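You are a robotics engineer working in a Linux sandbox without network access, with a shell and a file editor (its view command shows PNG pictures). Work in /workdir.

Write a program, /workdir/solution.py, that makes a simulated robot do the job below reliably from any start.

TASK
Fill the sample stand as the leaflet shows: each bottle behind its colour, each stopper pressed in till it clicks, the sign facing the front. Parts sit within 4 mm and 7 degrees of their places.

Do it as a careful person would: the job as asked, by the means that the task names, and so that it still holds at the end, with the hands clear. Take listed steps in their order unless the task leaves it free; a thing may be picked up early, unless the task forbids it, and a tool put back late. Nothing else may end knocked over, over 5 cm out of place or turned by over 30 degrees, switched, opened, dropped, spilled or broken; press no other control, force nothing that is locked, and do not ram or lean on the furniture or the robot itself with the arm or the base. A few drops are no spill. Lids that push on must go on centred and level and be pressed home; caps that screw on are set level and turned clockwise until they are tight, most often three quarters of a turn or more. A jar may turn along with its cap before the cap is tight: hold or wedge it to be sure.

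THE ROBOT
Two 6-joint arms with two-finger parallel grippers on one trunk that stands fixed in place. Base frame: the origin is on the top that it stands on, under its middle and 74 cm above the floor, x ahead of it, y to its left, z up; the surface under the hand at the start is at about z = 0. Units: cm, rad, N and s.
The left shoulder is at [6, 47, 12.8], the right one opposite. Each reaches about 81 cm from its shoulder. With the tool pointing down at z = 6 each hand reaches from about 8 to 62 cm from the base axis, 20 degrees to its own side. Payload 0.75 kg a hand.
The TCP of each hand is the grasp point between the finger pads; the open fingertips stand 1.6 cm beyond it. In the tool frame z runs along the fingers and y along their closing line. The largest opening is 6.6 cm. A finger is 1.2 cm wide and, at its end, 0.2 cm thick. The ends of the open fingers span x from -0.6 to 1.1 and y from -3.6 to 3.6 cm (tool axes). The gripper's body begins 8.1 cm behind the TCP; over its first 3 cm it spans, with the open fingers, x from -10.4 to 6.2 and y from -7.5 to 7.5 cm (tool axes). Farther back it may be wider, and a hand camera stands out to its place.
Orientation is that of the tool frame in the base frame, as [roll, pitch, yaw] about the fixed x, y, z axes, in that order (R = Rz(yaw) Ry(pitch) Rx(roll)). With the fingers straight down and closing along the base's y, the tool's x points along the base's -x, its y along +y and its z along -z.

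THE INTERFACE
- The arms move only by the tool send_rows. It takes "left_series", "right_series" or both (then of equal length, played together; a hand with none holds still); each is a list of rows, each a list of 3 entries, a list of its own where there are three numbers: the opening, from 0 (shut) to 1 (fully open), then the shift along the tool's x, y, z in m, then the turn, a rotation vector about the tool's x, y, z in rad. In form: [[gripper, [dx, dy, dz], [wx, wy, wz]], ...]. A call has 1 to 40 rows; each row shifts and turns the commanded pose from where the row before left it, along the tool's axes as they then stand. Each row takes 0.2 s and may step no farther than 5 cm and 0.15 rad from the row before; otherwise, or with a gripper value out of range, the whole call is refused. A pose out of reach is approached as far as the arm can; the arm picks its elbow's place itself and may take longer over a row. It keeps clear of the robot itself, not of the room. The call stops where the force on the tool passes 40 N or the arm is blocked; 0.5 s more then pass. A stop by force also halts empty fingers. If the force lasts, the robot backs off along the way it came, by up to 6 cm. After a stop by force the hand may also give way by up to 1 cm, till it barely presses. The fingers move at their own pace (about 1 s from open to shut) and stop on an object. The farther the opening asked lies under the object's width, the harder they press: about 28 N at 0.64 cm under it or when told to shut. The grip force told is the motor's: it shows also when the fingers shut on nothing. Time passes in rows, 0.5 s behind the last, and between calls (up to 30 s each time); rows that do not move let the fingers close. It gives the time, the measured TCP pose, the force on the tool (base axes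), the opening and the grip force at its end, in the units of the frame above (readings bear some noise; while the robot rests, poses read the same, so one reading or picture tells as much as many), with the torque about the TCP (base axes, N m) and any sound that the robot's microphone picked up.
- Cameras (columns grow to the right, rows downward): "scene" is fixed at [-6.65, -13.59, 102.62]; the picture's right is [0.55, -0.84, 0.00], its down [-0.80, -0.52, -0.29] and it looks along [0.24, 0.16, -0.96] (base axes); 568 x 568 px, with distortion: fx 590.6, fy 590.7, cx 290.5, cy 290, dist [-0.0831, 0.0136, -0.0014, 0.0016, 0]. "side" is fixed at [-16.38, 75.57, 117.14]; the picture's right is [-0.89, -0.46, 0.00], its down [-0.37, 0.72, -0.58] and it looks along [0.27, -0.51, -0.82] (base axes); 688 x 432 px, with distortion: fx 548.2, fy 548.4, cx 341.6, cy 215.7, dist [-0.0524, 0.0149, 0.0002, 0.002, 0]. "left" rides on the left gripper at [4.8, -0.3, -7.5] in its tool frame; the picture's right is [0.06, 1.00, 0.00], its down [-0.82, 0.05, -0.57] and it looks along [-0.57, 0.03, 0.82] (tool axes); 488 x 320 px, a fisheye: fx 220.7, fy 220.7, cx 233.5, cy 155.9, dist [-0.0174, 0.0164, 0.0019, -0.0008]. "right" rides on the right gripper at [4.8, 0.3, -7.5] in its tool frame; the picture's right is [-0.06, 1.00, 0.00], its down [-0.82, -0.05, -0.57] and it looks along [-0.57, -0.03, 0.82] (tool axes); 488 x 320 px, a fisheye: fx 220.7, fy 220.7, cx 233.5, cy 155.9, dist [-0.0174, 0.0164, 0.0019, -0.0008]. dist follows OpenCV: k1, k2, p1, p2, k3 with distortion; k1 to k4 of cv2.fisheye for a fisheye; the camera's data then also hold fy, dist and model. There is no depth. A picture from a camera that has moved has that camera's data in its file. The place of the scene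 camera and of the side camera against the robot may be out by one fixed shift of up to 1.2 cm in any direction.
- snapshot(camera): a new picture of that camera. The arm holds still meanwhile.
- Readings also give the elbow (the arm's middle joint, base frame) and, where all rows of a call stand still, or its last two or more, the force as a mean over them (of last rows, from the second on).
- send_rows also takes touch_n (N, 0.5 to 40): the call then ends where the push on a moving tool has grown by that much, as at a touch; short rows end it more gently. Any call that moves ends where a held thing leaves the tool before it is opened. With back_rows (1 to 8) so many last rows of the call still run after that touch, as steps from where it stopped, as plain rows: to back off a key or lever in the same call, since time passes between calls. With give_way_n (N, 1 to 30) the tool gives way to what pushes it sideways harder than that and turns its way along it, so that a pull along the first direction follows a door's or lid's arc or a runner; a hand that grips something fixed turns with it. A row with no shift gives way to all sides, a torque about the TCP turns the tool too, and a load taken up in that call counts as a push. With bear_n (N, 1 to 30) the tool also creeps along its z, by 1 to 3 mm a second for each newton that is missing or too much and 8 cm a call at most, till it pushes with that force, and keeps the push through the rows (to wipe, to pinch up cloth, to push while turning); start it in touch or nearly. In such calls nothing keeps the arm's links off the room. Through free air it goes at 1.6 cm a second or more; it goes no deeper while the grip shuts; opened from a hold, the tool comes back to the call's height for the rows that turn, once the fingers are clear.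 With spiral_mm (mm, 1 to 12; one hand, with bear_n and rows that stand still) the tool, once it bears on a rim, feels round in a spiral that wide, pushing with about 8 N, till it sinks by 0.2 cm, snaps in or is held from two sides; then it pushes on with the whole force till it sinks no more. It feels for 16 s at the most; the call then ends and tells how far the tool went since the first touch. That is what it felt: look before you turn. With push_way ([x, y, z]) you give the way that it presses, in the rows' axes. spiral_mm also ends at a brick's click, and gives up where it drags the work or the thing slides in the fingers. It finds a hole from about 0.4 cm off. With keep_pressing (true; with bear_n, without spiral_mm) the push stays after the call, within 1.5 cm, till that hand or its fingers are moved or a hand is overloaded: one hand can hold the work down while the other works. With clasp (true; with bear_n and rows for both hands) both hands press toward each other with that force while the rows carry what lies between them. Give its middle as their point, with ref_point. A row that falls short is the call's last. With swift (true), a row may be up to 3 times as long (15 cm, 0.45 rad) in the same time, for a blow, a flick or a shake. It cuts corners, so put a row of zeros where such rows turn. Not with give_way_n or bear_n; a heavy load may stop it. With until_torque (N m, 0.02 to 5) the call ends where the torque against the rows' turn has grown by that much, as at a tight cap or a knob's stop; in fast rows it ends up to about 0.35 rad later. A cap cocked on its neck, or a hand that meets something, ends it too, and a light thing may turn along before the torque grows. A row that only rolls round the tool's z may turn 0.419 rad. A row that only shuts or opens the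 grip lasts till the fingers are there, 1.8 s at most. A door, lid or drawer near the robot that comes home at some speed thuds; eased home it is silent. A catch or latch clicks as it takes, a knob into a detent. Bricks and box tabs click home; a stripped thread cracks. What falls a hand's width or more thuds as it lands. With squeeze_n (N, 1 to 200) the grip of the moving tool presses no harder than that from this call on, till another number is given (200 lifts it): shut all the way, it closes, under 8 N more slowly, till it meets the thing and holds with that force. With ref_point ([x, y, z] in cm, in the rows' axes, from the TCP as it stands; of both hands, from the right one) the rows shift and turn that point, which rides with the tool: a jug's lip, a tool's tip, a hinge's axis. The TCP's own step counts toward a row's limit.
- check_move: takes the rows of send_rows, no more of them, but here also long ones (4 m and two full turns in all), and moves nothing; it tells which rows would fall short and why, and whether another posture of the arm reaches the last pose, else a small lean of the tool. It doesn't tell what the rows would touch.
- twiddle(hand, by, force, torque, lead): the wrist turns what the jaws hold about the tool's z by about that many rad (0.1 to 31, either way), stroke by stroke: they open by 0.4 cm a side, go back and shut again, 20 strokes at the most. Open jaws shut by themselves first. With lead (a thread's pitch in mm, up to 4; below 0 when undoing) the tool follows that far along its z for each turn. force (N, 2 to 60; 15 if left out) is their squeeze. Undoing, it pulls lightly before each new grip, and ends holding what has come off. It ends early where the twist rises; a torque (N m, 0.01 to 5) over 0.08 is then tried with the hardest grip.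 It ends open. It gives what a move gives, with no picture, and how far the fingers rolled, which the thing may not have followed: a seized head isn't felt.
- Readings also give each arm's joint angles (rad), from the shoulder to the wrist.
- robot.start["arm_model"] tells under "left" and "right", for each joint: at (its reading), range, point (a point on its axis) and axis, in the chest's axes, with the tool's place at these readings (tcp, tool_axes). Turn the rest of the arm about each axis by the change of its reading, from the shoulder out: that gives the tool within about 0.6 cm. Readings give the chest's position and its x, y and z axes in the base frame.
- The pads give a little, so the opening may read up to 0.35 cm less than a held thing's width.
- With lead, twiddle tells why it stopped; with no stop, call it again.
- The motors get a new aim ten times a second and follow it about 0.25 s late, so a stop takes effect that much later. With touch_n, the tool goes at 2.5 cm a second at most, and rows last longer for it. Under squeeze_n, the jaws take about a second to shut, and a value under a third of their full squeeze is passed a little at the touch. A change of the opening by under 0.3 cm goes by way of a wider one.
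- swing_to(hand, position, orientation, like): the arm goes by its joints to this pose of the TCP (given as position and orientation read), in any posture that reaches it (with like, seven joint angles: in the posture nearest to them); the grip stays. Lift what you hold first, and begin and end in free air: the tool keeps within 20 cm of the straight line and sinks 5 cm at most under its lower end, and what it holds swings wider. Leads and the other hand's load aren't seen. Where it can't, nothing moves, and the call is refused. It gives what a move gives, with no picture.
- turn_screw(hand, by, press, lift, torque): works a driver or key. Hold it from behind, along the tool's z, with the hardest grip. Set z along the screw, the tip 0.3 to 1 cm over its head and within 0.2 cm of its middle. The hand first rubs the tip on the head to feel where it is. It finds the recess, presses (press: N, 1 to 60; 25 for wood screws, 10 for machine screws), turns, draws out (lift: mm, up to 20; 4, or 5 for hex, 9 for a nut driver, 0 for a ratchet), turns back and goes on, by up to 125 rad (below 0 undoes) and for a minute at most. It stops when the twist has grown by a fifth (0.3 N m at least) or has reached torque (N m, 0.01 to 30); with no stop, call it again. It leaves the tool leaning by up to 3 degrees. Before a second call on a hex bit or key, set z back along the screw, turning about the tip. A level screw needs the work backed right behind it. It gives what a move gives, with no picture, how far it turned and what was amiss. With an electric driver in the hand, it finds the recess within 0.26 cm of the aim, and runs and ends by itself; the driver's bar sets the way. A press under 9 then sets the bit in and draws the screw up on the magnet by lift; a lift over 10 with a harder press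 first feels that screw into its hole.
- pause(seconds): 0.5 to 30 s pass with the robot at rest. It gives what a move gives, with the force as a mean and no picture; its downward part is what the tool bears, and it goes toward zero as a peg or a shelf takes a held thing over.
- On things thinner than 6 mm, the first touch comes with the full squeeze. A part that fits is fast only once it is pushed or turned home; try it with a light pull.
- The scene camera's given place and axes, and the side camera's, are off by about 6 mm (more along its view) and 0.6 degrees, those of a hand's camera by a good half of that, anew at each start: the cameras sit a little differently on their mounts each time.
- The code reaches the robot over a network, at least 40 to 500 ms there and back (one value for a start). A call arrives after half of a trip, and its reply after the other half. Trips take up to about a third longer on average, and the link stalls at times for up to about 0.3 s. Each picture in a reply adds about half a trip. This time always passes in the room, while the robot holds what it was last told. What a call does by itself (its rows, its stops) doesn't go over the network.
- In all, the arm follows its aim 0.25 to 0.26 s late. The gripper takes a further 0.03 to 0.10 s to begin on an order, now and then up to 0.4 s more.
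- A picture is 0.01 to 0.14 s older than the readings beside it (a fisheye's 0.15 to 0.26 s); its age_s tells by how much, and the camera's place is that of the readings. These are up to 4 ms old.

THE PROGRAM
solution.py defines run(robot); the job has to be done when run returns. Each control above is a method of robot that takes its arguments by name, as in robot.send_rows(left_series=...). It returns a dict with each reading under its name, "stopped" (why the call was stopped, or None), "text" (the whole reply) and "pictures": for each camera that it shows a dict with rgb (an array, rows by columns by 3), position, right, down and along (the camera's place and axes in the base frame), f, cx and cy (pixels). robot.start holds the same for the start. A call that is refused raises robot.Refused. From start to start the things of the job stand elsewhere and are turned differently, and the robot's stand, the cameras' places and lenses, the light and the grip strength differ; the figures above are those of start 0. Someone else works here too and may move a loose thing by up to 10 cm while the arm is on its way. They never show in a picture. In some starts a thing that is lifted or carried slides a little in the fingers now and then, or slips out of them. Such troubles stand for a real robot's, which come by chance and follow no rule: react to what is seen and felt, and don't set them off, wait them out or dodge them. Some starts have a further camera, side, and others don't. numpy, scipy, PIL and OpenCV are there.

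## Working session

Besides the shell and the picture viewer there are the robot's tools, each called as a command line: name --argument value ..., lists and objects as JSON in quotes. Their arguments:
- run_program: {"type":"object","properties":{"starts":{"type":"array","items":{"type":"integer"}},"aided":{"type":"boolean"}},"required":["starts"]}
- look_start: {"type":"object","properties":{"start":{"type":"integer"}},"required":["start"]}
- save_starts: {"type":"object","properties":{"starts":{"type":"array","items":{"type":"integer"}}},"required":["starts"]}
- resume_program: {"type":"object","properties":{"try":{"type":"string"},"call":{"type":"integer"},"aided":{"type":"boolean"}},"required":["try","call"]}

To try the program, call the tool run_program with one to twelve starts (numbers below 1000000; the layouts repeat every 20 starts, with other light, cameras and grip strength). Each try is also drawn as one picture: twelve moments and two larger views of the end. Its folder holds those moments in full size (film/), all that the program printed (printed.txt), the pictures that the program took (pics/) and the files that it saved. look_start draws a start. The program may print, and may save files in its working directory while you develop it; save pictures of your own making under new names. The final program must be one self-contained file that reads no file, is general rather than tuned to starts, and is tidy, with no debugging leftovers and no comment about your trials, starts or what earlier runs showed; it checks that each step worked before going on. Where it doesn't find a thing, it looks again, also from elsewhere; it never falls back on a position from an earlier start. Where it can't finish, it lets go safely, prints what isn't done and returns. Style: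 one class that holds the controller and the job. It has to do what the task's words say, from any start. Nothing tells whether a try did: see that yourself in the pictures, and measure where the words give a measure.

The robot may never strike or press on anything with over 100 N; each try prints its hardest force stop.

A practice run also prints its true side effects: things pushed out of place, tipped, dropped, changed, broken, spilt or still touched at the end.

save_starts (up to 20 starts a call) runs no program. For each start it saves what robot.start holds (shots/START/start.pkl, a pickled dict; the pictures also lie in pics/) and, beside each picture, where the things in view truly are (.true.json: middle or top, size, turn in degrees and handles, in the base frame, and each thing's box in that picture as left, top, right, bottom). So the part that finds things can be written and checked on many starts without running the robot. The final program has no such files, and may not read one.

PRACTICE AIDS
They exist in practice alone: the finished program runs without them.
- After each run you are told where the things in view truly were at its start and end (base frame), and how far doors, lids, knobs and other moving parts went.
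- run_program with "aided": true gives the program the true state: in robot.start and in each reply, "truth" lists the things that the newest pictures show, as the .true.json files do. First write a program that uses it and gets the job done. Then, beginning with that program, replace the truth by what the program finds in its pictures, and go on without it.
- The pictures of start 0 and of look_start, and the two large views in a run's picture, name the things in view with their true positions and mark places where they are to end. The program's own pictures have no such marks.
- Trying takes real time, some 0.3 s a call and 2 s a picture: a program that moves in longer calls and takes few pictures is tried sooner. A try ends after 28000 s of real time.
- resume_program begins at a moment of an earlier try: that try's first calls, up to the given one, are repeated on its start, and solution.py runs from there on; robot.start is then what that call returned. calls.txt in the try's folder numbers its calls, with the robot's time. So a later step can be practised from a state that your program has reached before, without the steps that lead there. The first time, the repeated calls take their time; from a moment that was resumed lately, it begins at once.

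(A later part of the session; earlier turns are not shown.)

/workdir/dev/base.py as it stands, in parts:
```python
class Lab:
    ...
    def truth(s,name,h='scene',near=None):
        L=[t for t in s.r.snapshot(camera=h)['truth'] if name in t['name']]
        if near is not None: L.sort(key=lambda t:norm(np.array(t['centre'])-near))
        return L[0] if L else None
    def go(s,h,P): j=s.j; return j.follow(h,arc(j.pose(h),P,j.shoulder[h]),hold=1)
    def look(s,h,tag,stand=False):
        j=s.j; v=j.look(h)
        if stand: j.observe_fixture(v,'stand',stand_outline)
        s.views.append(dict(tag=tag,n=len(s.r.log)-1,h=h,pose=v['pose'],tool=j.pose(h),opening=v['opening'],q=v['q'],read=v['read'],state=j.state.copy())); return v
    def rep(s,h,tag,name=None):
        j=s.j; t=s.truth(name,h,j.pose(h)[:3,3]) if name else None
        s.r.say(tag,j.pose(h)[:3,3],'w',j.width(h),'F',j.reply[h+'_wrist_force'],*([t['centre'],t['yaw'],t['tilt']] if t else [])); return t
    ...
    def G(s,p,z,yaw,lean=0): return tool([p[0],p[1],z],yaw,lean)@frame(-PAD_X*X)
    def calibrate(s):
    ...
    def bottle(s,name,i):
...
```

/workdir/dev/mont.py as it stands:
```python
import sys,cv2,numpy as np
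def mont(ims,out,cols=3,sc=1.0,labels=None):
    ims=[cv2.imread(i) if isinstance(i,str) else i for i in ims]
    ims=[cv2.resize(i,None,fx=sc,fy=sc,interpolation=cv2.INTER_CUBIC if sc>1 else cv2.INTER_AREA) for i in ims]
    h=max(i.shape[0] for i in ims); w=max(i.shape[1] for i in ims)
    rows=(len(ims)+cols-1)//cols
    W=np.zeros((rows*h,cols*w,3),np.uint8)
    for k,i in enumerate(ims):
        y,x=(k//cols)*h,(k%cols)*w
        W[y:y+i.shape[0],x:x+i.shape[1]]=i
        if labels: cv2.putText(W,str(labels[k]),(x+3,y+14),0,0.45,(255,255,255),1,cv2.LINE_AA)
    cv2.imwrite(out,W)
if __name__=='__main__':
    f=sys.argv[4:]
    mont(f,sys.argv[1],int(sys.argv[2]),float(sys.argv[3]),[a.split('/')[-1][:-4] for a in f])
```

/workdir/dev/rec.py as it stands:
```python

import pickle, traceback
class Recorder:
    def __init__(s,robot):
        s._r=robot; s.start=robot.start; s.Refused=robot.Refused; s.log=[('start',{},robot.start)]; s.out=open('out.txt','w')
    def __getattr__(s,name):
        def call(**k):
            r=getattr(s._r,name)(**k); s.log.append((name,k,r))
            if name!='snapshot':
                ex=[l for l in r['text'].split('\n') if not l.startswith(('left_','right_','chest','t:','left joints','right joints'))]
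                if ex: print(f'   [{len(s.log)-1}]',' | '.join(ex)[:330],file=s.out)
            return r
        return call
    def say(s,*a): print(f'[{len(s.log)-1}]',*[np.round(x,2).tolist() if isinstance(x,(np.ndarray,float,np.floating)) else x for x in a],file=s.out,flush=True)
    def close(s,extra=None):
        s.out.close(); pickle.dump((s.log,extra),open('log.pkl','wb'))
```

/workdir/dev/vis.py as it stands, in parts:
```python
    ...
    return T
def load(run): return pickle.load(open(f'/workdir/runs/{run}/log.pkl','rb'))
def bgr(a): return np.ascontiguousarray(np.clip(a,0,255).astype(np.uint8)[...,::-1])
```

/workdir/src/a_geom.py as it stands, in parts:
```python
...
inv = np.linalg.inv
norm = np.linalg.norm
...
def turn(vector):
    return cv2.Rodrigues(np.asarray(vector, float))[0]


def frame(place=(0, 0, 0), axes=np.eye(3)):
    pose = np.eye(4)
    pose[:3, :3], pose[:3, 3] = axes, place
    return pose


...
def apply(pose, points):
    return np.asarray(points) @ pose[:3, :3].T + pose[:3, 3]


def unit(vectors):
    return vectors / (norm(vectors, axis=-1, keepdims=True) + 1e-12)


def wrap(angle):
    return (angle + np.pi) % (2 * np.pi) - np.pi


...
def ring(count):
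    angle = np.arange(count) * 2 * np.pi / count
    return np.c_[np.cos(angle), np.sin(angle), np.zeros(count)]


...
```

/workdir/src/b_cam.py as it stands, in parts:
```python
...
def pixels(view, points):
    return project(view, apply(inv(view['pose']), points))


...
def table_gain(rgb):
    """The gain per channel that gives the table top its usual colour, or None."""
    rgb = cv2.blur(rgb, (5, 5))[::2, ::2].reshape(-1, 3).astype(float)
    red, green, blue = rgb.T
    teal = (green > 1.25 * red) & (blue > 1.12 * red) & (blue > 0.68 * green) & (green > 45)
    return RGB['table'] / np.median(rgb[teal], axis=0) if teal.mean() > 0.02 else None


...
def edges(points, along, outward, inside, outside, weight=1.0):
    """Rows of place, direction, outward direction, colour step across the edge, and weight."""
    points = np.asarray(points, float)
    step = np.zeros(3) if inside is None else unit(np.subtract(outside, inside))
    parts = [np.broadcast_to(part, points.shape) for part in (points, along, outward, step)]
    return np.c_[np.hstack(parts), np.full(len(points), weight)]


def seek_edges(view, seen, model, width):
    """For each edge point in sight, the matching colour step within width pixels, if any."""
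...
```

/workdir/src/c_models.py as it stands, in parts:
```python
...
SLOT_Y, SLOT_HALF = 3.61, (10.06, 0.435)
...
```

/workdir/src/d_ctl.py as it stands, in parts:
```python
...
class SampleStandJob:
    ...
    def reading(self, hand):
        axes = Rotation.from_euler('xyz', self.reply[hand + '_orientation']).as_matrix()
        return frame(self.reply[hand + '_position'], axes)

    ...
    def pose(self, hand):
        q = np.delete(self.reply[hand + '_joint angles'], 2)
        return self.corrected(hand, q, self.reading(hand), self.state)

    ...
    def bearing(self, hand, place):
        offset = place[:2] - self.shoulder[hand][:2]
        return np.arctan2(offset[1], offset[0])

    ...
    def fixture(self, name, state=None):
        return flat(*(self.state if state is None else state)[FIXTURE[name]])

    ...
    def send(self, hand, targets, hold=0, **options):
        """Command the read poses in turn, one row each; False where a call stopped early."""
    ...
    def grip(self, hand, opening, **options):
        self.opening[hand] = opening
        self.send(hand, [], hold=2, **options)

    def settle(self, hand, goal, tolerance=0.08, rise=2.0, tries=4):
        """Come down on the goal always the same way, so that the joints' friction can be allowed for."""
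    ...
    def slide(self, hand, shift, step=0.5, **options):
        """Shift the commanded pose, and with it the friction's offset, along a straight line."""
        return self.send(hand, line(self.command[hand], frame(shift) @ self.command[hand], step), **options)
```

```bash
cd /workdir && grep -v "stopped in row" runs/007_start2/out.txt | cut -c1-230
```

```text
[54] seated [16.19, 1.41, 7.5] w 3.23 F [0.3, 0.2, 1.5] [15.9, 1.3, 5.5] 1.0 1
[84] seated [21.53, 1.06, 9.52] w 3.23 F [0.0, 1.0, -1.3] [21.2, 1.0, 7.7] 24.0 0
[109] seated [26.7, 0.57, 7.48] w 3.23 F [0.3, 0.6, 1.4] [26.3, 0.6, 5.5] 79.0 0
[137] seated [31.95, 0.1, 7.12] w 3.26 F [1.5, -1.0, 1.3] [31.5, 0.1, 5.5] 38.0 0
[149] at [30.19, -26.03, 3.54] w 4.4 F [0.3, 0.2, 1.0] [30.2, -26.5, 2.0] -90.0 0
[151] closed [30.1, -26.06, 3.48] w 2.53 F [-0.2, 0.3, 4.2] [30.4, -26.5, 2.0] -90.0 1
[154] lifted [30.02, -26.46, 17.53] w 2.53 F [0.0, -0.1, -1.5] [30.2, -26.9, 16.1] -91.0 2
[156] BOTTLE [16.0, 1.4, 5.5] offset 0
[174] over [15.96, 1.79, 13.25] w 2.53 F [1.1, 5.1, 0.5] [15.9, 1.3, 11.6] -102.0 0
[176] touch [15.96, 1.82, 11.49] w 2.53 F [-0.3, -0.1, -0.4] [15.9, 1.3, 9.9] -102.0 0
[179] bear5 [15.99, 1.91, 11.44] w 2.53 F [1.5, 3.7, 7.7] [16.0, 1.4, 9.8] -102.0 0
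[181] bear8 [16.0, 1.96, 11.43] w 2.53 F [0.3, 2.0, 10.4] [16.0, 1.5, 9.8] -102.0 0
[183] bear12 [16.02, 2.04, 11.43] w 2.53 F [-0.6, 1.4, 13.3] [16.0, 1.5, 9.8] -102.0 0
[185] bear16 [16.03, 2.16, 11.43] w 2.53 F [-0.2, -1.3, 16.8] [16.0, 1.7, 9.8] -102.0 1
[187] bear20 [16.06, 2.26, 11.38] w 2.53 F [-0.2, -2.3, 20.8] [16.0, 1.8, 9.8] -102.0 2
[189] bear26 [16.08, 2.52, 10.83] w 2.55 F [-1.1, -4.5, 25.2] [16.1, 1.9, 9.9] -102.0 3
[191] [16.0, 1.7, 5.6] [28.9, 1.0, 2.0]
[196] done [16.08, 2.19, 14.37] w 4.44 F [-0.4, 0.9, -1.8] [16.0, 1.4, 9.8] -102.0 0
[204] at [35.88, -26.13, 3.64] w 4.44 F [0.4, 0.6, 1.7] [35.8, -26.5, 2.0] -90.0 0
[206] closed [35.76, -26.11, 3.58] w 2.53 F [-0.9, -0.3, 2.8] [36.0, -26.5, 2.0] -91.0 1
[209] lifted [35.62, -26.77, 17.36] w 2.53 F [0.2, 0.8, -2.8] [35.8, -27.1, 15.9] -91.0 2
[211] BOTTLE [21.2, 1.1, 5.5] offset 0.2
[228] over [21.51, 1.49, 13.31] w 2.53 F [-0.4, 0.9, 1.9] [21.4, 1.0, 11.6] -108.0 0
[230] touch [21.38, 1.47, 11.64] w 2.53 F [-2.3, -4.3, -3.0] [21.3, 1.0, 10.0] -108.0 1
[233] bear5 [21.4, 1.6, 11.51] w 2.53 F [-1.6, -4.1, 2.7] [21.3, 1.1, 9.8] -108.0 1
[235] bear8 [21.39, 1.68, 11.51] w 2.53 F [-1.3, -3.4, 7.8] [21.3, 1.2, 9.8] -108.0 2
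[237] bear12 [21.37, 1.77, 11.5] w 2.53 F [-0.5, 0.3, 14.1] [21.3, 1.3, 9.9] -108.0 2
[239] bear16 [21.41, 1.86, 11.51] w 2.53 F [-2.3, -1.6, 17.5] [21.3, 1.4, 9.9] -109.0 3
[241] bear20 [21.42, 2.08, 11.47] w 2.53 F [-1.5, -1.8, 20.3] [21.3, 1.6, 9.9] -109.0 5
[243] bear26 [21.49, 2.35, 10.92] w 2.53 F [-0.3, -2.3, 24.1] [21.4, 1.8, 9.9] -112.0 7
[245] [21.2, 1.3, 5.6] [29.0, 1.0, 2.0]
[250] done [21.52, 1.99, 15.39] w 4.44 F [-1.2, -4.8, -0.6] [21.1, 0.9, 9.8] -111.0 0
[259] at [30.16, -31.54, 3.68] w 4.44 F [-0.3, 0.4, 1.4] [30.2, -32.0, 2.0] -90.0 0
[261] closed [30.13, -31.52, 3.63] w 2.51 F [-0.5, 0.2, 6.2] [30.4, -32.0, 2.0] -90.0 1
[264] lifted [30.02, -32.1, 17.65] w 2.51 F [-0.1, 0.5, -3.6] [30.2, -32.6, 16.1] -90.0 2
[266] BOTTLE [26.3, 0.6, 5.5] offset 0.35
[284] over [26.78, 1.05, 13.03] w 2.51 F [2.6, 5.3, 0.4] [26.6, 0.6, 11.2] -113.0 1
[286] touch [26.69, 1.16, 11.64] w 2.51 F [-1.9, -0.7, -0.3] [26.5, 0.7, 9.8] -113.0 1
[289] bear5 [26.68, 1.24, 11.63] w 2.51 F [0.3, 1.3, 5.8] [26.5, 0.8, 9.8] -113.0 2
[291] bear8 [26.68, 1.25, 11.62] w 2.51 F [0.1, 2.4, 9.5] [26.6, 0.8, 9.8] -113.0 2
[293] bear12 [26.68, 1.32, 11.63] w 2.51 F [-0.7, 0.7, 11.2] [26.6, 0.8, 9.8] -113.0 2
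[295] bear16 [26.74, 1.45, 11.61] w 2.51 F [-0.2, -0.6, 16.3] [26.6, 1.0, 9.9] -113.0 3
[297] bear20 [26.8, 1.68, 11.62] w 2.53 F [-0.8, -1.4, 20.5] [26.7, 1.2, 9.9] -113.0 6
[299] bear26 [26.9, 1.96, 10.94] w 2.53 F [-2.5, -2.3, 23.6] [26.7, 1.4, 9.9] -113.0 7
[301] [26.5, 0.9, 5.6] [29.0, 1.0, 2.0]
[306] done [26.68, 1.25, 14.36] w 4.44 F [0.1, 0.8, -2.1] [26.3, 0.6, 9.8] -114.0 0
[313] at [35.69, -31.6, 3.64] w 4.44 F [0.4, -0.2, 1.7] [35.8, -32.0, 2.0] -90.0 0
[315] closed [35.65, -31.57, 3.6] w 2.51 F [0.1, 0.8, 6.0] [35.9, -32.0, 2.0] -90.0 0
[318] lifted [35.44, -32.01, 17.52] w 2.51 F [0.4, -0.4, -2.5] [35.6, -32.4, 15.9] -91.0 1
[320] BOTTLE [31.5, 0.1, 5.5] offset 0.5
[338] over [32.03, 0.33, 12.97] w 2.51 F [3.8, 8.2, 1.5] [31.9, 0.0, 11.0] -126.0 1
[340] touch [32.06, 0.33, 12.91] w 2.51 F [3.9, 6.2, 6.2] [32.0, 0.1, 10.9] -126.0 0
[343] bear5 [32.07, 0.31, 12.9] w 2.51 F [3.4, 4.9, 5.8] [32.0, 0.1, 10.9] -126.0 1
[345] bear8 [32.1, 0.36, 12.87] w 2.51 F [2.0, 4.9, 8.7] [32.1, 0.1, 10.9] -126.0 1
[347] bear12 [31.62, 0.64, 11.78] w 2.51 F [-1.1, -0.8, 1.0] [31.6, 0.4, 9.8] -126.0 1
[349] bear16 [31.87, 1.02, 11.79] w 2.51 F [0.0, -0.1, 15.6] [31.8, 0.8, 9.9] -126.0 5
[351] bear20 [32.02, 1.25, 11.75] w 2.51 F [0.0, -2.0, 20.4] [31.9, 1.0, 9.9] -126.0 7
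[353] bear26 [32.12, 1.48, 11.14] w 2.55 F [-2.0, -4.4, 21.5] [32.0, 1.0, 9.9] -125.0 8
[355] [31.7, 0.5, 5.6] [29.0, 1.0, 2.0]
[360] done [31.82, 0.97, 15.82] w 4.44 F [-4.1, -7.4, -1.3] [31.5, 0.2, 9.8] -125.0 0
```

```bash
cd /workdir && python3 - <<'E'
import pickle
log,(views,state)=pickle.load(open('runs/007_start2/log.pkl','rb'))
keys=set()
for i,(n,k,r) in enumerate(log):
    if n=='send_rows':
        keys|=set(r)
        ex=[l for l in r['text'].split('\n') if not l.startswith(('left_','right_','chest','t:','left joints','right joints'))]
        if ex: print(i,{a:b for a,b in k.items() if 'series' not in a},ex,'| stopped:',r['stopped'])
print(keys); print(log[176][2]['text']); print(log[347][2]['text'])
E
grep -n -i -E "click|sound|thud" runs/007_start2/calls.txt runs/005_start18/calls.txt | head
```

```text
53 {'touch_n': 4} ["stopped in row 16 (left hand): the force on the tool changed by as much as was asked; the commanded pose now lies on the row's line, as far along as the tool got"] | stopped: stopped in row 16 (left hand): the force on the tool changed by as much as was asked; the commanded pose now lies on the row's line, as far along as the tool got
83 {'touch_n': 4} ["stopped in row 10 (left hand): the force on the tool changed by as much as was asked; the commanded pose now lies on the row's line, as far along as the tool got"] | stopped: stopped in row 10 (left hand): the force on the tool changed by as much as was asked; the commanded pose now lies on the row's line, as far along as the tool got
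108 {'touch_n': 4} ["stopped in row 16 (left hand): the force on the tool changed by as much as was asked; the commanded pose now lies on the row's line, as far along as the tool got"] | stopped: stopped in row 16 (left hand): the force on the tool changed by as much as was asked; the commanded pose now lies on the row's line, as far along as the tool got
136 {'touch_n': 4} ["stopped in row 17 (left hand): the force on the tool changed by as much as was asked; the commanded pose now lies on the row's line, as far along as the tool got"] | stopped: stopped in row 17 (left hand): the force on the tool changed by as much as was asked; the commanded pose now lies on the row's line, as far along as the tool got
175 {'touch_n': 3} ['heard: snap', "stopped in row 14 (right hand): the force on the tool changed by as much as was asked; the commanded pose now lies on the row's line, as far along as the tool got"] | stopped: stopped in row 14 (right hand): the force on the tool changed by as much as was asked; the commanded pose now lies on the row's line, as far along as the tool got
229 {'touch_n': 3} ['heard: snap', "stopped in row 12 (right hand): the force on the tool changed by as much as was asked; the commanded pose now lies on the row's line, as far along as the tool got"] | stopped: stopped in row 12 (right hand): the force on the tool changed by as much as was asked; the commanded pose now lies on the row's line, as far along as the tool got
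285 {'touch_n': 3} ['heard: snap', "stopped in row 10 (right hand): the force on the tool changed by as much as was asked; the commanded pose now lies on the row's line, as far along as the tool got"] | stopped: stopped in row 10 (right hand): the force on the tool changed by as much as was asked; the commanded pose now lies on the row's line, as far along as the tool got
339 {'touch_n': 3} ["stopped in row 6 (right hand): the force on the tool changed by as much as was asked; the commanded pose now lies on the row's line, as far along as the tool got"] | stopped: stopped in row 6 (right hand): the force on the tool changed by as much as was asked; the commanded pose now lies on the row's line, as far along as the tool got
346 {'bear_n': 12, 'spiral_mm': 5} ['the right tool went since the first touch: [-0.47, 0.29, -1.1]', 'heard: snap', 'stopped in row 6 (right hand): it sank and bears again, or is held from two sides; the commanded pose is now the measured one'] | stopped: stopped in row 6 (right hand): it sank and bears again, or is held from two sides; the commanded pose is now the measured one
{'stopped in row 16 (left hand)', 'left_position', 'stopped in row 17 (left hand)', 'right_elbow', "right joints allow a turn about the tool's z of", 'right_gripper_force', 'stopped in row 6 (right hand)', 'left_joint angles', 'stopped in row 14 (right hand)', 't', 'right_position', "left joints allow a turn about the tool's z of", 'text', 'stopped in row 10 (left hand)', 'right_moment', 'left_orientation', 'stopped in row 10 (right hand)', 'right_wrist_force', 'pictures', 'left_mean force', 'left_width', 'right_width', 'left_wrist_force', 'heard', 'left_gripper_force', 'left_elbow', 'chest axes', 'right_mean force', 'the right tool went since the first touch', 'truth', 'right_joint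 angles', 'stopped in row 12 (right hand)', 'left_moment', 'chest position', 'stopped', 'right_orientation'}
taken
taken
```

```bash
cd /workdir && cat > dev/e6.py <<'E'
def exp(r,j,views):
    L=Lab(r,j,views); L.calibrate(); G=L.G; h='right'; rad=np.radians
    sg=np.array(L.T['market sign']['centre']); yaw=np.pi/2
    L.go(h,G(sg,24,yaw)); j.grip(h,3.0); L.look(h,'sign'); j.settle(h,G(sg,18,yaw)); L.look(h,'sign')
    j.slide(h,(13.4-j.pose(h)[2,3])*Z); L.look(h,'sign'); L.rep(h,'at','sign'); j.grip(h,0); L.rep(h,'closed','sign'); L.look(h,'sheld'); r.say(j.reply['right_gripper_force'])
    j.slide(h,9*Z,0.7); L.rep(h,'lifted','sign'); L.look(h,'sheld')
    S=j.fixture('stand'); slot=apply(S,[0,SLOT_Y,0]); b=j.bearing(h,slot); yaw=b+wrap(2*(j.state[36]-b))/2
    L.go(h,G(slot,21,yaw)); L.look(h,'sover',True); L.rep(h,'over','sign')
    goal=G(slot,18.3,yaw)
    for off in [(0,0,0),(0,.15,0),(0,.3,0),(.3,0,0),(.6,0,0),(0,0,.03),(0,-.5,0),(0,0,0)]:
        want=apply(S,[off[0],SLOT_Y+off[1],0])
        for k in range(3):
            j.settle(h,goal); t=L.truth('sign',h)
            dy=wrap(2*(j.state[36]+off[2]-rad(t['yaw'])))/2
            goal=frame(goal[:3,3]+np.r_[want[:2]-t['centre'][:2],11.9-t['centre'][2]],turn(dy*Z)@goal[:3,:3])
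        r.say('OFF',off,'at',apply(inv(S),t['centre'])-[0,SLOT_Y,0],t['yaw'],t['tilt']); L.look(h,'sover',True)
        j.slide(h,-4.5*Z,0.2,touch_n=3); t=L.rep(h,'touch','sign')
        for F in (4,8):
            j.send(h,[],hold=8,bear_n=F); t=L.rep(h,f'bear{F}','sign')
        L.look(h,'sin',True)
        if t['centre'][2]>10.8:
            j.send(h,[],hold=8,bear_n=8,spiral_mm=6); t=L.rep(h,'spiral','sign')
        r.say('   in stand',apply(inv(S),t['centre'])-[0,SLOT_Y,0],L.truth('sample',h)['centre'])
        j.command[h]=j.reading(h); j.slide(h,6*Z,0.7); L.rep(h,'out','sign')
    j.settle(h,goal); j.slide(h,-4.5*Z,0.2,touch_n=3); j.send(h,[],hold=8,bear_n=5); j.command[h]=j.reading(h); j.grip(h,3.0); j.slide(h,7*Z,1.0); t=L.rep(h,'free','sign'); L.look(h,'sdone',True)
    u=np.array([np.cos(yaw),np.sin(yaw),0])
    for d,lean in ((4,0),(6.5,0.3),(8.5,0.5)):
        c=np.array(L.truth('sign',h)['centre']); top=c[2]+7.25
        L.go(h,G(c-d*u,top+6,yaw,lean)); j.settle(h,G(c-d*u,top+3,yaw,lean)); L.look(h,'sign',True); j.slide(h,(top-1.5-j.pose(h)[2,3])*Z); j.grip(h,0); L.rep(h,f'OFFCENTRE {d}','sign')
        j.slide(h,5.5*Z,0.5); L.rep(h,'lifted','sign'); L.look(h,'sheld',True); r.pause(seconds=10); L.rep(h,'10s','sign')
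        j.slide(h,-7*Z,0.3,touch_n=4); j.send(h,[],hold=8,bear_n=5); t=L.rep(h,'back','sign')
        if t['centre'][2]>10.8: j.send(h,[],hold=8,bear_n=8,spiral_mm=6); t=L.rep(h,'spiral','sign')
        if t['centre'][2]>10.8: break
        j.command[h]=j.reading(h); j.grip(h,3.0); j.slide(h,7*Z,1.0)
E
cat src/a_geom.py src/b_cam.py src/c_models.py src/d_ctl.py dev/rec.py dev/base.py dev/e6.py > solution.py; sed -i "s/if ex: print(f'   \[{len(s.log)-1}\]',' | '.join(ex)\[:330\],file=s.out)/if ex: print(f'   [{len(s.log)-1}]',' | '.join(l.split('; the commanded')[0].replace('the force on the tool changed by as much as was asked','touch') for l in ex)[:330],file=s.out)/" dev/rec.py solution.py
```

```text
(no output)
```

run_program --starts '[11]' --aided true

```text
start 11: the program ran to its end; ended at 443 s after 287 calls; force stops 0; side effects: ss sign is still touched; picture: runs/008_start11/film.png
truly, at the start (base frame, cm): sample stand middle [30.1, 2.7, 2.0], turned -147.0 degrees; root bottle middle [52.4, 32.6, 4.1], turned -4.0 degrees; ginger bottle middle [21.1, 39.8, 4.1], turned 14.0 degrees; turmeric bottle middle [42.1, 25.7, 4.1], turned 66.0 degrees; galangal bottle middle [32.5, 33.7, 4.1], turned 57.0 degrees; cinnamon bottle middle [34.7, 24.7, 4.1], turned -130.0 degrees; clove bottle middle [46.4, 32.4, 4.1], turned 23.0 degrees; market sign middle [47.0, -32.0, 7.7], turned -90.0 degrees; cork stopper middle [30.2, -26.5, 2.0], turned -90.0 degrees; cork stopper middle [35.8, -26.5, 2.0], turned -90.0 degrees; cork stopper middle [30.2, -32.0, 2.0], turned -90.0 degrees; cork stopper middle [35.8, -32.0, 2.0], turned -90.0 degrees; cork stopper middle [30.2, -37.5, 2.0], turned -90.0 degrees; cork stopper middle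 [35.8, -37.5, 2.0], turned -90.0 degrees; stand leaflet middle [60.5, 0.0, 13.3], turned -90.0 degrees
truly, at the end (base frame, cm): sample stand middle [30.3, 3.0, 2.0], turned -146.0 degrees; root bottle middle [52.4, 32.6, 4.1], turned -4.0 degrees; ginger bottle middle [21.1, 39.8, 4.1], turned 14.0 degrees; turmeric bottle middle [42.1, 25.7, 4.1], turned 66.0 degrees; galangal bottle middle [32.5, 33.7, 4.1], turned 57.0 degrees; cinnamon bottle middle [34.7, 24.7, 4.1], turned -130.0 degrees; clove bottle middle [46.4, 32.4, 4.1], turned 23.0 degrees; market sign middle [34.7, 1.6, 11.3], turned -147.0 degrees; cork stopper middle [30.2, -26.5, 2.0], turned -90.0 degrees; cork stopper middle [35.8, -26.5, 2.0], turned -90.0 degrees; cork stopper middle [30.2, -32.0, 2.0], turned -90.0 degrees; cork stopper middle [35.8, -32.0, 2.0], turned -90.0 degrees; cork stopper middle [30.2, -37.5, 2.0], turned -90.0 degrees; cork stopper middle [35.8, -37.5, 2.0], turned -90.0 degrees; stand leaflet middle [60.5, 0.0, 13.3], turned -90.0 degrees
```

```bash
cd /workdir && cut -c1-200 runs/008_start11/out.txt
```

```text
[39] at [46.93, -31.63, 14.12] w 2.99 F [0.3, 1.4, 2.0] [47.0, -32.0, 7.7] -90.0 0
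[41] closed [46.95, -31.65, 14.05] w 0.72 F [-0.5, 1.0, 4.2] [46.9, -32.0, 7.7] -90.0 1
[42] 32.8
[44] lifted [46.74, -31.86, 21.59] w 0.72 F [-1.0, -0.7, -3.9] [46.6, -32.3, 15.2] -90.0 1
[48] over [32.3, -0.29, 20.19] w 0.72 F [-0.4, -1.6, -1.1] [31.8, -0.8, 13.9] -146.0 2
   [54] right hand out of reach, approached as far as the arm can: row 1 (row 1: the arm is stretched; short by 0.7 cm and 0.0 rad)
[61] OFF (0, 0, 0) at [0.17, -0.03, 12.0] -147.0 0
   [63] stopped in row 9 (right hand): touch
[64] touch [32.32, -0.22, 17.28] w 0.72 F [0.1, 0.5, -0.7] [32.0, -0.3, 11.1] -147.0 0
[66] bear4 [32.67, -0.16, 17.0] w 0.72 F [7.2, 9.5, 8.6] [32.2, -0.3, 10.8] -147.0 2
[68] bear8 [32.42, -0.14, 15.44] w 0.72 F [3.9, 6.2, 8.8] [32.1, -0.3, 9.3] -147.0 0
[70]    in stand [-0.05, -0.01, 9.3] [30.1, 2.7, 2.0]
[72] out [32.28, -0.25, 20.81] w 0.72 F [-4.8, -8.3, -4.1] [32.0, -0.4, 14.7] -147.0 0
   [78] right hand out of reach, approached as far as the arm can: row 1 (row 1: the arm is stretched; short by 0.6 cm and 0.0 rad)
[83] OFF (0, 0.15, 0) at [0.09, 0.02, 11.9] -147.0 1
   [85] stopped in row 9 (right hand): touch
[86] touch [32.33, -0.25, 17.24] w 0.72 F [-5.1, -8.2, -4.9] [32.0, -0.4, 11.1] -147.0 1
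[88] bear4 [32.41, -0.07, 15.46] w 0.72 F [4.2, 7.6, 4.6] [32.1, -0.2, 9.3] -147.0 0
[90] bear8 [32.37, -0.06, 15.43] w 0.72 F [2.0, 5.5, 9.4] [32.1, -0.2, 9.3] -147.0 0
[92]    in stand [-0.11, -0.09, 9.3] [30.1, 2.7, 2.0]
   [93] right hand out of reach, approached as far as the arm can: row 9 (row 9: the arm is stretched; short by 0.6 cm and 0.0 rad)
[94] out [32.28, -0.27, 20.36] w 0.72 F [-2.2, -4.1, -3.0] [31.9, -0.6, 14.1] -147.0 1
[109] OFF (0, 0.3, 0) at [-0.06, 0.35, 11.9] -147.0 1
   [111] stopped in row 8 (right hand): touch
[112] touch [32.71, -0.56, 17.44] w 0.72 F [4.3, 7.0, 3.9] [32.4, -0.6, 11.3] -147.0 0
[114] bear4 [32.71, -0.59, 17.43] w 0.72 F [5.1, 9.5, 6.7] [32.4, -0.6, 11.3] -147.0 0
[116] bear8 [32.74, -0.63, 17.43] w 0.72 F [4.0, 6.9, 9.2] [32.4, -0.6, 11.3] -147.0 1
   [118] the right tool went since the first touch: [-0.67, 0.88, -0.36]
[119] spiral [32.06, 0.21, 17.08] w 0.75 F [-4.9, -1.1, 15.1] [32.0, 0.0, 11.0] -147.0 3
[120]    in stand [-0.13, -0.31, 11.0] [30.1, 2.7, 2.0]
   [121] right hand out of reach, approached as far as the arm can: row 9 (row 9: the arm is stretched; short by 0.6 cm and 0.0 rad)
[122] out [33.11, -0.13, 20.3] w 0.72 F [-1.1, -1.7, -1.2] [32.8, -0.4, 14.3] -147.0 1
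   [125] right hand out of reach, approached as far as the arm can: row 2 (row 2: the arm is stretched; short by 1.2 cm and 0.017 rad)
[134] OFF (0.3, 0, 0) at [0.31, -0.0, 11.9] -147.0 1
   [136] stopped in row 8 (right hand): touch
[137] touch [32.11, -0.43, 17.14] w 0.72 F [0.0, 0.2, -1.7] [31.8, -0.6, 11.1] -146.0 1
[139] bear4 [32.36, -0.4, 16.56] w 0.72 F [6.2, 8.0, 5.3] [31.7, -0.7, 10.5] -147.0 4
[141] bear8 [32.43, -0.37, 16.27] w 0.72 F [4.1, 8.6, 8.5] [31.7, -0.7, 10.3] -146.0 6
[143]    in stand [0.5, 0.11, 10.3] [30.1, 2.7, 2.0]
[145] out [32.09, -0.61, 21.48] w 0.72 F [-3.7, -6.7, -4.4] [31.3, -1.0, 15.6] -146.0 7
[160] OFF (0.6, 0, 0) at [0.67, 0.0, 11.8] -147.0 0
   [162] stopped in row 7 (right hand): touch
[163] touch [31.96, -0.69, 17.22] w 0.72 F [5.2, 9.3, 5.3] [31.6, -0.7, 11.2] -147.0 1
[165] bear4 [31.97, -0.76, 17.22] w 0.72 F [4.6, 9.6, 5.0] [31.6, -0.8, 11.2] -147.0 1
[167] bear8 [32.16, -0.71, 16.58] w 0.72 F [5.3, 8.5, 7.6] [31.5, -0.9, 10.6] -146.0 4
[169]    in stand [0.78, 0.17, 10.6] [30.1, 2.7, 2.0]
[171] out [31.82, -0.85, 22.35] w 0.72 F [-3.6, -6.2, -5.0] [31.2, -1.1, 16.4] -146.0 5
   [175] right hand out of reach, approached as far as the arm can: row 1 (row 1: the arm is stretched; short by 0.7 cm and 0.017 rad)
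   [176] right hand out of reach, approached as far as the arm can: row 1 (row 1: the arm is stretched; short by 0.4 cm and 0.0 rad)
[179] OFF (0, 0, 0.03) at [-1.54, -0.83, 11.3] -145.0 3
   [181] stopped in row 4 (right hand): touch
[182] touch [33.24, 0.9, 17.27] w 0.72 F [-5.3, -9.3, -4.4] [32.8, 1.1, 11.3] -145.0 3
[184] bear4 [33.31, 1.1, 17.19] w 0.72 F [2.9, 5.7, 10.8] [32.9, 1.3, 11.3] -145.0 3
[186] bear8 [33.29, 1.12, 17.18] w 0.72 F [-0.3, -0.7, 6.6] [32.9, 1.3, 11.3] -145.0 2
   [188] the right tool went since the first touch: [0.5, -0.74, -0.21]
[189] spiral [33.8, 0.41, 16.98] w 0.75 F [6.6, 8.5, 11.1] [33.3, 0.8, 11.2] -146.0 6
[190]    in stand [-1.66, -0.28, 11.2] [30.1, 2.7, 2.0]
[192] out [33.17, 0.21, 21.39] w 0.72 F [-3.4, -6.4, -3.7] [32.7, 0.3, 15.8] -145.0 3
   [203] right hand out of reach, approached as far as the arm can: row 1 (row 1: the arm is stretched; short by 1.7 cm and 0.017 rad)
[207] OFF (0, -0.5, 0) at [-0.27, -0.34, 12.5] -147.0 0
   [209] stopped in row 11 (right hand): touch
[210] touch [32.53, -0.12, 16.82] w 0.72 F [-0.4, 0.3, -0.3] [32.2, -0.2, 11.2] -147.0 0
[212] bear4 [32.5, -0.05, 14.89] w 0.72 F [1.9, 6.9, 6.0] [32.2, -0.2, 9.3] -147.0 0
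[214] bear8 [32.48, -0.05, 14.83] w 0.72 F [1.2, 3.5, 10.0] [32.1, -0.2, 9.3] -147.0 0
[216]    in stand [-0.11, -0.09, 9.3] [30.1, 2.7, 2.0]
[218] out [32.31, -0.26, 20.28] w 0.72 F [-4.6, -8.8, -4.7] [32.0, -0.3, 14.7] -147.0 0
[228] OFF (0, 0, 0) at [-0.13, 0.05, 11.7] -147.0 1
   [230] stopped in row 17 (right hand): touch
[231] touch [32.58, -0.1, 14.92] w 0.72 F [-0.2, 1.6, -0.5] [32.2, -0.2, 9.3] -147.0 1
[233] bear4 [32.5, -0.13, 14.85] w 0.72 F [2.3, 5.7, 6.5] [32.2, -0.2, 9.3] -147.0 0
[235] bear8 [32.49, -0.13, 14.83] w 0.72 F [2.0, 3.9, 9.8] [32.2, -0.2, 9.3] -147.0 0
[237]    in stand [-0.19, -0.04, 9.3] [30.1, 2.7, 2.0]
[239] out [32.39, -0.24, 20.36] w 0.72 F [-4.5, -7.8, -3.6] [32.1, -0.3, 14.8] -147.0 1
   [244] stopped in row 10 (right hand): touch
[248] free [32.26, -0.52, 21.9] w 3.02 F [-2.0, -3.9, -1.7] [32.1, -0.3, 9.3] -147.0 0
[258] OFFCENTRE 4 [29.04, -2.3, 14.81] w 0.72 F [3.3, 6.7, 0.1] [32.1, -0.3, 9.3] -147.0 0
[260] lifted [28.84, -2.69, 20.73] w 0.72 F [-3.4, -7.3, -5.2] [32.0, -0.6, 15.3] -147.0 1
[263] 10s [28.85, -2.69, 20.73] w 0.72 F [-3.4, -7.3, -5.2] [32.0, -0.5, 15.3] -147.0 1
   [264] stopped in row 4 (right hand): touch
[266] back [29.06, -2.35, 17.82] w 0.72 F [3.6, 6.3, 0.8] [32.2, -0.3, 12.3] -147.0 1
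   [267] the right tool went since the first touch: [0.8, 0.26, -1.03] | stopped in row 8 (right hand): it sank and bears again, or is held from two sides
[268] spiral [29.76, -1.98, 15.35] w 0.72 F [0.0, -1.5, -1.0] [33.1, 0.4, 10.3] -146.0 6
[277] OFFCENTRE 6.5 [27.88, -3.0, 16.34] w 0.72 F [1.7, 4.8, 1.8] [33.1, 0.4, 10.3] -146.0 6
[279] lifted [27.79, -3.17, 20.79] w 0.72 F [-0.6, -1.3, -4.6] [32.9, 0.2, 14.6] -146.0 5
[282] 10s [27.79, -3.17, 20.79] w 0.72 F [-0.6, -1.3, -4.6] [33.0, 0.3, 15.0] -146.0 6
   [283] stopped in row 3 (right hand): touch
[285] back [28.28, -2.45, 19.36] w 0.72 F [-0.3, 1.7, 0.7] [33.5, 1.1, 13.3] -146.0 7
   [286] the right tool went since the first touch: [1.04, 0.42, -0.36] | stopped in row 8 (right hand): it sank and bears again, or is held from two sides
[287] spiral [29.98, -1.66, 17.93] w 0.72 F [1.4, 2.4, 2.3] [34.7, 1.6, 11.3] -147.0 1
```

```bash
cd /workdir && cat > dev/vw.py <<'E'
import sys,pickle,cv2,numpy as np
sys.path.insert(0,'/workdir/dev')
from mont import mont
def bgr(a): return np.ascontiguousarray(np.clip(a,0,255).astype(np.uint8)[...,::-1])
if __name__=='__main__':
    log,_=pickle.load(open(f'/workdir/runs/{sys.argv[1]}/log.pkl','rb'))
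    ns=[int(a) for a in sys.argv[4:]]
    mont([bgr(list(log[n][2]['pictures'].values())[0]['rgb']) for n in ns],'/workdir/v/a.png',int(sys.argv[2]),float(sys.argv[3]),ns)
E
python3 - <<'E'
import pickle
log,(views,state)=pickle.load(open('/workdir/runs/008_start11/log.pkl','rb'))
print([(v['tag'],v['n']) for v in views])
E
python3 dev/vw.py 008_start11 3 1.0 35 38 42 45 47 62 69 247 256
```

```text
[('cal', 9), ('cal', 11), ('cal', 13), ('cal', 15), ('cal', 20), ('cal', 22), ('cal', 24), ('cal', 26), ('sign', 31), ('sign', 36), ('sign', 38), ('sheld', 42), ('sheld', 45), ('sover', 47), ('sover', 62), ('sin', 69), ('sover', 84), ('sin', 91), ('sover', 110), ('sin', 117), ('sover', 135), ('sin', 142), ('sover', 161), ('sin', 168), ('sover', 180), ('sin', 187), ('sover', 208), ('sin', 215), ('sover', 229), ('sin', 236), ('sdone', 249), ('sign', 255), ('sheld', 261), ('sign', 274), ('sheld', 280)]Traceback (most recent call last):
  File "/workdir/dev/vw.py", line 8, in <module>
    mont([bgr(list(log[n][2]['pictures'].values())[0]['rgb']) for n in ns],'/workdir/v/a.png',int(sys.argv[2]),float(sys.argv[3]),ns)
              ~~~~~~~~~~~~~~~~~~~~~~~~~~~~~~~~~~~~^^^
IndexError: list index out of range
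```

```bash
cd /workdir && python3 dev/vw.py 008_start11 3 1.0 31 36 42 45 47 62 69 249 261
```

```text
(no output)
```

View /workdir/v/a.png

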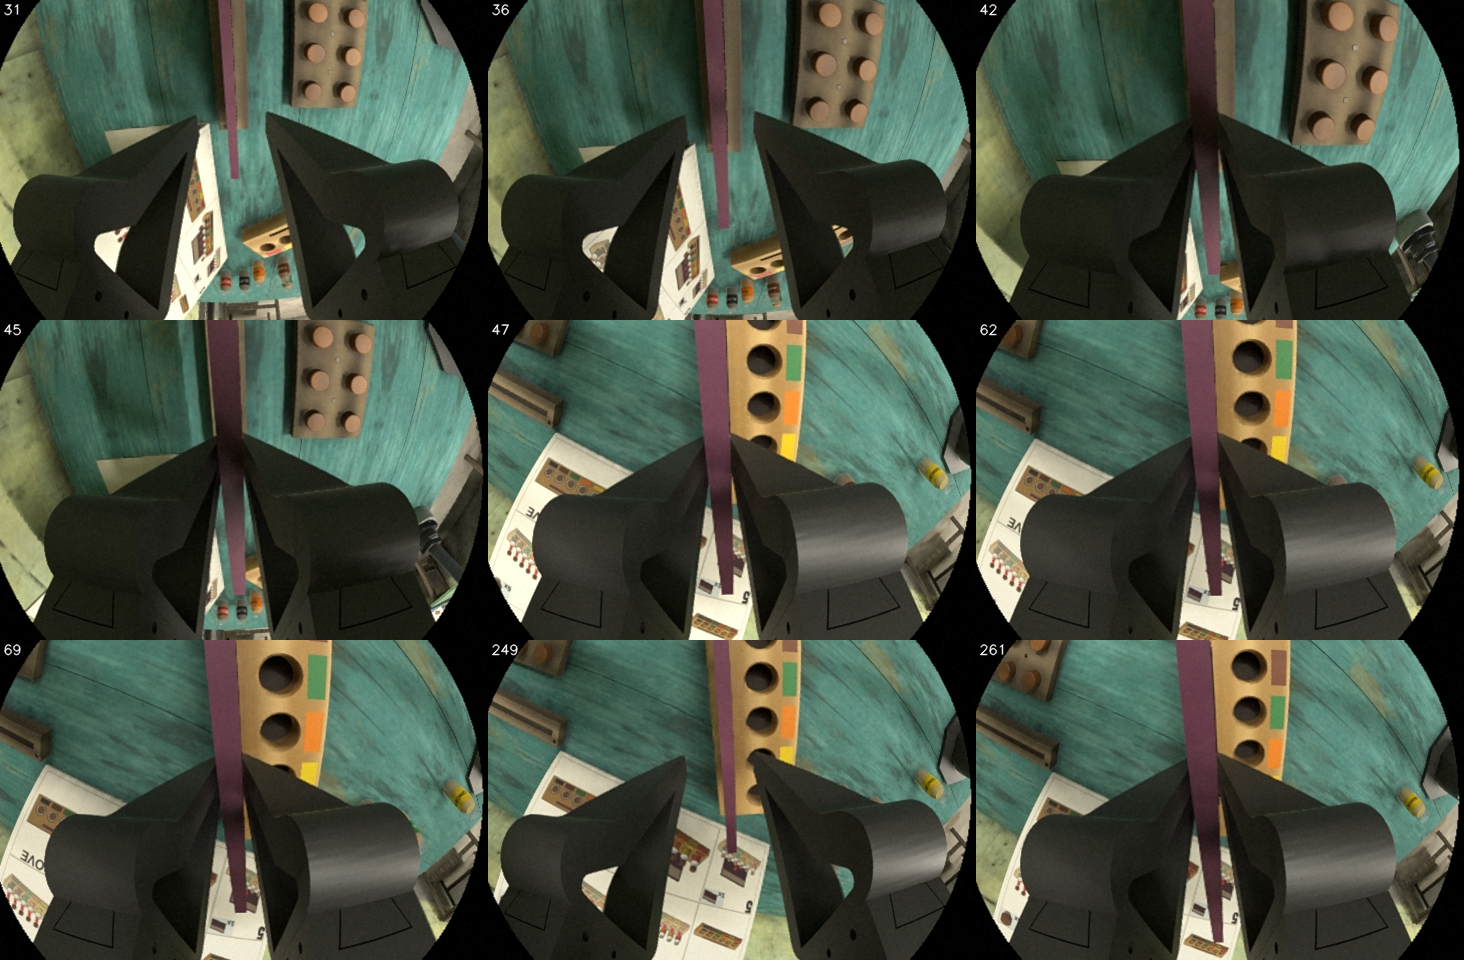

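```bash
cd /workdir
cat > dev/fitdims.py <<'E'
import sys,pickle; sys.path.insert(0,'/workdir/dev')
exec(open('/workdir/src/a_geom.py').read()+open('/workdir/src/b_cam.py').read()+open('/workdir/src/c_models.py').read())
from mont import mont
from scipy.optimize import least_squares
np.set_printoptions(precision=3,suppress=True,linewidth=170)
def bgr(a): return np.ascontiguousarray(np.clip(a,0,255).astype(np.uint8)[...,::-1])
def getviews(run):
    log,(views,state)=pickle.load(open(f'/workdir/runs/{run}/log.pkl','rb')); out=[]
    for v in views:
        rep=log[v['n']][2]; pic=dict(rep['pictures'][v['h']]); g=table_gain(pic['rgb'])
        if g is not None: gain=g
        pic.update(v,truth=rep['truth'],image=cv2.GaussianBlur((pic['rgb']*gain).astype(np.float32),(0,0),0.7),free=np.full(pic['rgb'].shape[:2],255,np.uint8),run=run); out.append(pic)
    return out
def overlay(v,P,pts,w=60,s=4,gain=1.0):
    c=pixels(v,apply(P,pts)); m=c.mean(0).astype(int); M=np.array([[s,0,-s*(m[0]-w)],[0,s,-s*(m[1]-w)]],float)
    im=cv2.warpAffine(bgr(v['image']*gain),M,(2*w*s,2*w*s),flags=cv2.INTER_CUBIC)
    for p in c@M[:,:2].T+M[:,2]: cv2.circle(im,(int(p[0]*8),int(p[1]*8)),6,(255,255,0),-1,cv2.LINE_AA,3)
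    return im
def arcs(eye,r,z,part,n=28):
    R=ring(n); p=r*R+z*Z; facing=np.sum(unit(eye-p)*R,1)
    k={'near':facing>0.08,'far':facing<-0.05,'all':facing>-9}[part]
    return edges(p[k],np.cross(Z,R[k]),R[k],None,None)
def sides(eye,r,z0,z1,n=8):
    a=np.arctan2(eye[1],eye[0]); d=np.arccos(min(r/norm(eye[:2]),1)); out=[]
    for s in (-1,1):
        o=np.array([np.cos(a+s*d),np.sin(a+s*d),0]); out.append(edges(r*o+np.linspace(z0,z1,n)[:,None]*Z,Z,o,None,None))
    return np.vstack(out)
def fit(items,outline,d0,free,prior=.1,widths=(4,3,2,1.5,1.5)):
    d=dict(d0); X=np.zeros((len(items),3))
    for w in widths:
        obs=[]
        for (v,P),x in zip(items,X):
            seen=inv(v['pose'])@P@frame(x); eye=inv(seen)[:3,3]; m=outline(eye,d); vis,f,t,nr=seek_edges(v,seen,m,w); obs.append((eye,f,t,nr))
        def res(p):
            dd=dict(d,**dict(zip(free,p[:len(free)]))); XX=p[len(free):].reshape(-1,3); o=[]
            for (v,P),x,(eye,f,t,nr) in zip(items,XX,obs):
                m=outline(eye,dd,d); o.append(np.sum((pixels(v,apply(P@frame(x),m[f,:3]))-t[f])*nr[f],1)); o.append(x/prior*.5)
            return np.concatenate(o)
        s=least_squares(res,np.r_[[d[k] for k in free],X.ravel()],loss='cauchy',f_scale=.3*w,max_nfev=8)
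        d.update(zip(free,s.x[:len(free)])); X=s.x[len(free):].reshape(-1,3)
    print({k:round(float(v),3) for k,v in d.items()},'med',np.median(abs(s.fun))); return d,X
def circ(eye,d,d0,rk,zk,part):
    m=arcs(eye,d0[rk],d0[zk],part); m[:,:2]*=d[rk]/d0[rk]; m[:,2]=d[zk]; return m
E
cat > dev/f1.py <<'E'
exec(open('/workdir/dev/fitdims.py').read())
V=getviews('005_start18')+getviews('007_start2'); items=[]
for v in V:
    if v['tag'] in('bot','held','in','side','over'):
        for t in v['truth']:
            if 'bottle' in t['name'] and t['tilt']<=1:
                P=frame(np.array(t['centre'])-4.1*Z); c=pixels(v,t['centre']); dist=norm(P[:3,3]+4*Z-v['pose'][:3,3])
                if dist<19 and 40<c[1]<170 and abs(c[0]-235)<(130 if c[1]<90 else 40) and not(v['tag']=='in' and dist<14): items.append((v,P))
print(len(items))
def outline(eye,d,d0=None):
    d0=d0 or d
    return np.vstack([circ(eye,d,d0,'R','l0','near'),circ(eye,d,d0,'R','l1','near'),sides(eye,d['R'],2.9,5.5),circ(eye,d,d0,'Rn','top','all'),circ(eye,d,d0,'Ri','top','all'),circ(eye,d,d0,'Rb','b','near')])
d,X=fit(items,outline,dict(R=1.7,l0=2.7,l1=5.7,Rn=1.3,Ri=.92,top=8.2,Rb=1.65,b=0.1),['l0','l1','Rn','Ri','top','Rb'],widths=(6,5,4,3,2,1.5,1.5))
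print(X.mean(0),X.std(0))
ims=[overlay(v,P@frame(x),outline(inv(inv(v['pose'])@P@frame(x))[:3,3],d)[:,:3],w=75,s=2) for (v,P),x in zip(items,X)]
mont(ims[::2][:15],'v/a.png',5)
E
python3 dev/f1.py
```

```text
26
{'R': 1.7, 'l0': 2.763, 'l1': 5.666, 'Rn': 1.25, 'Ri': 1.003, 'top': 8.216, 'Rb': 1.647, 'b': 0.1} med 0.3200498840708756
[-0.136  0.086  0.042] [0.097 0.06  0.109]
```

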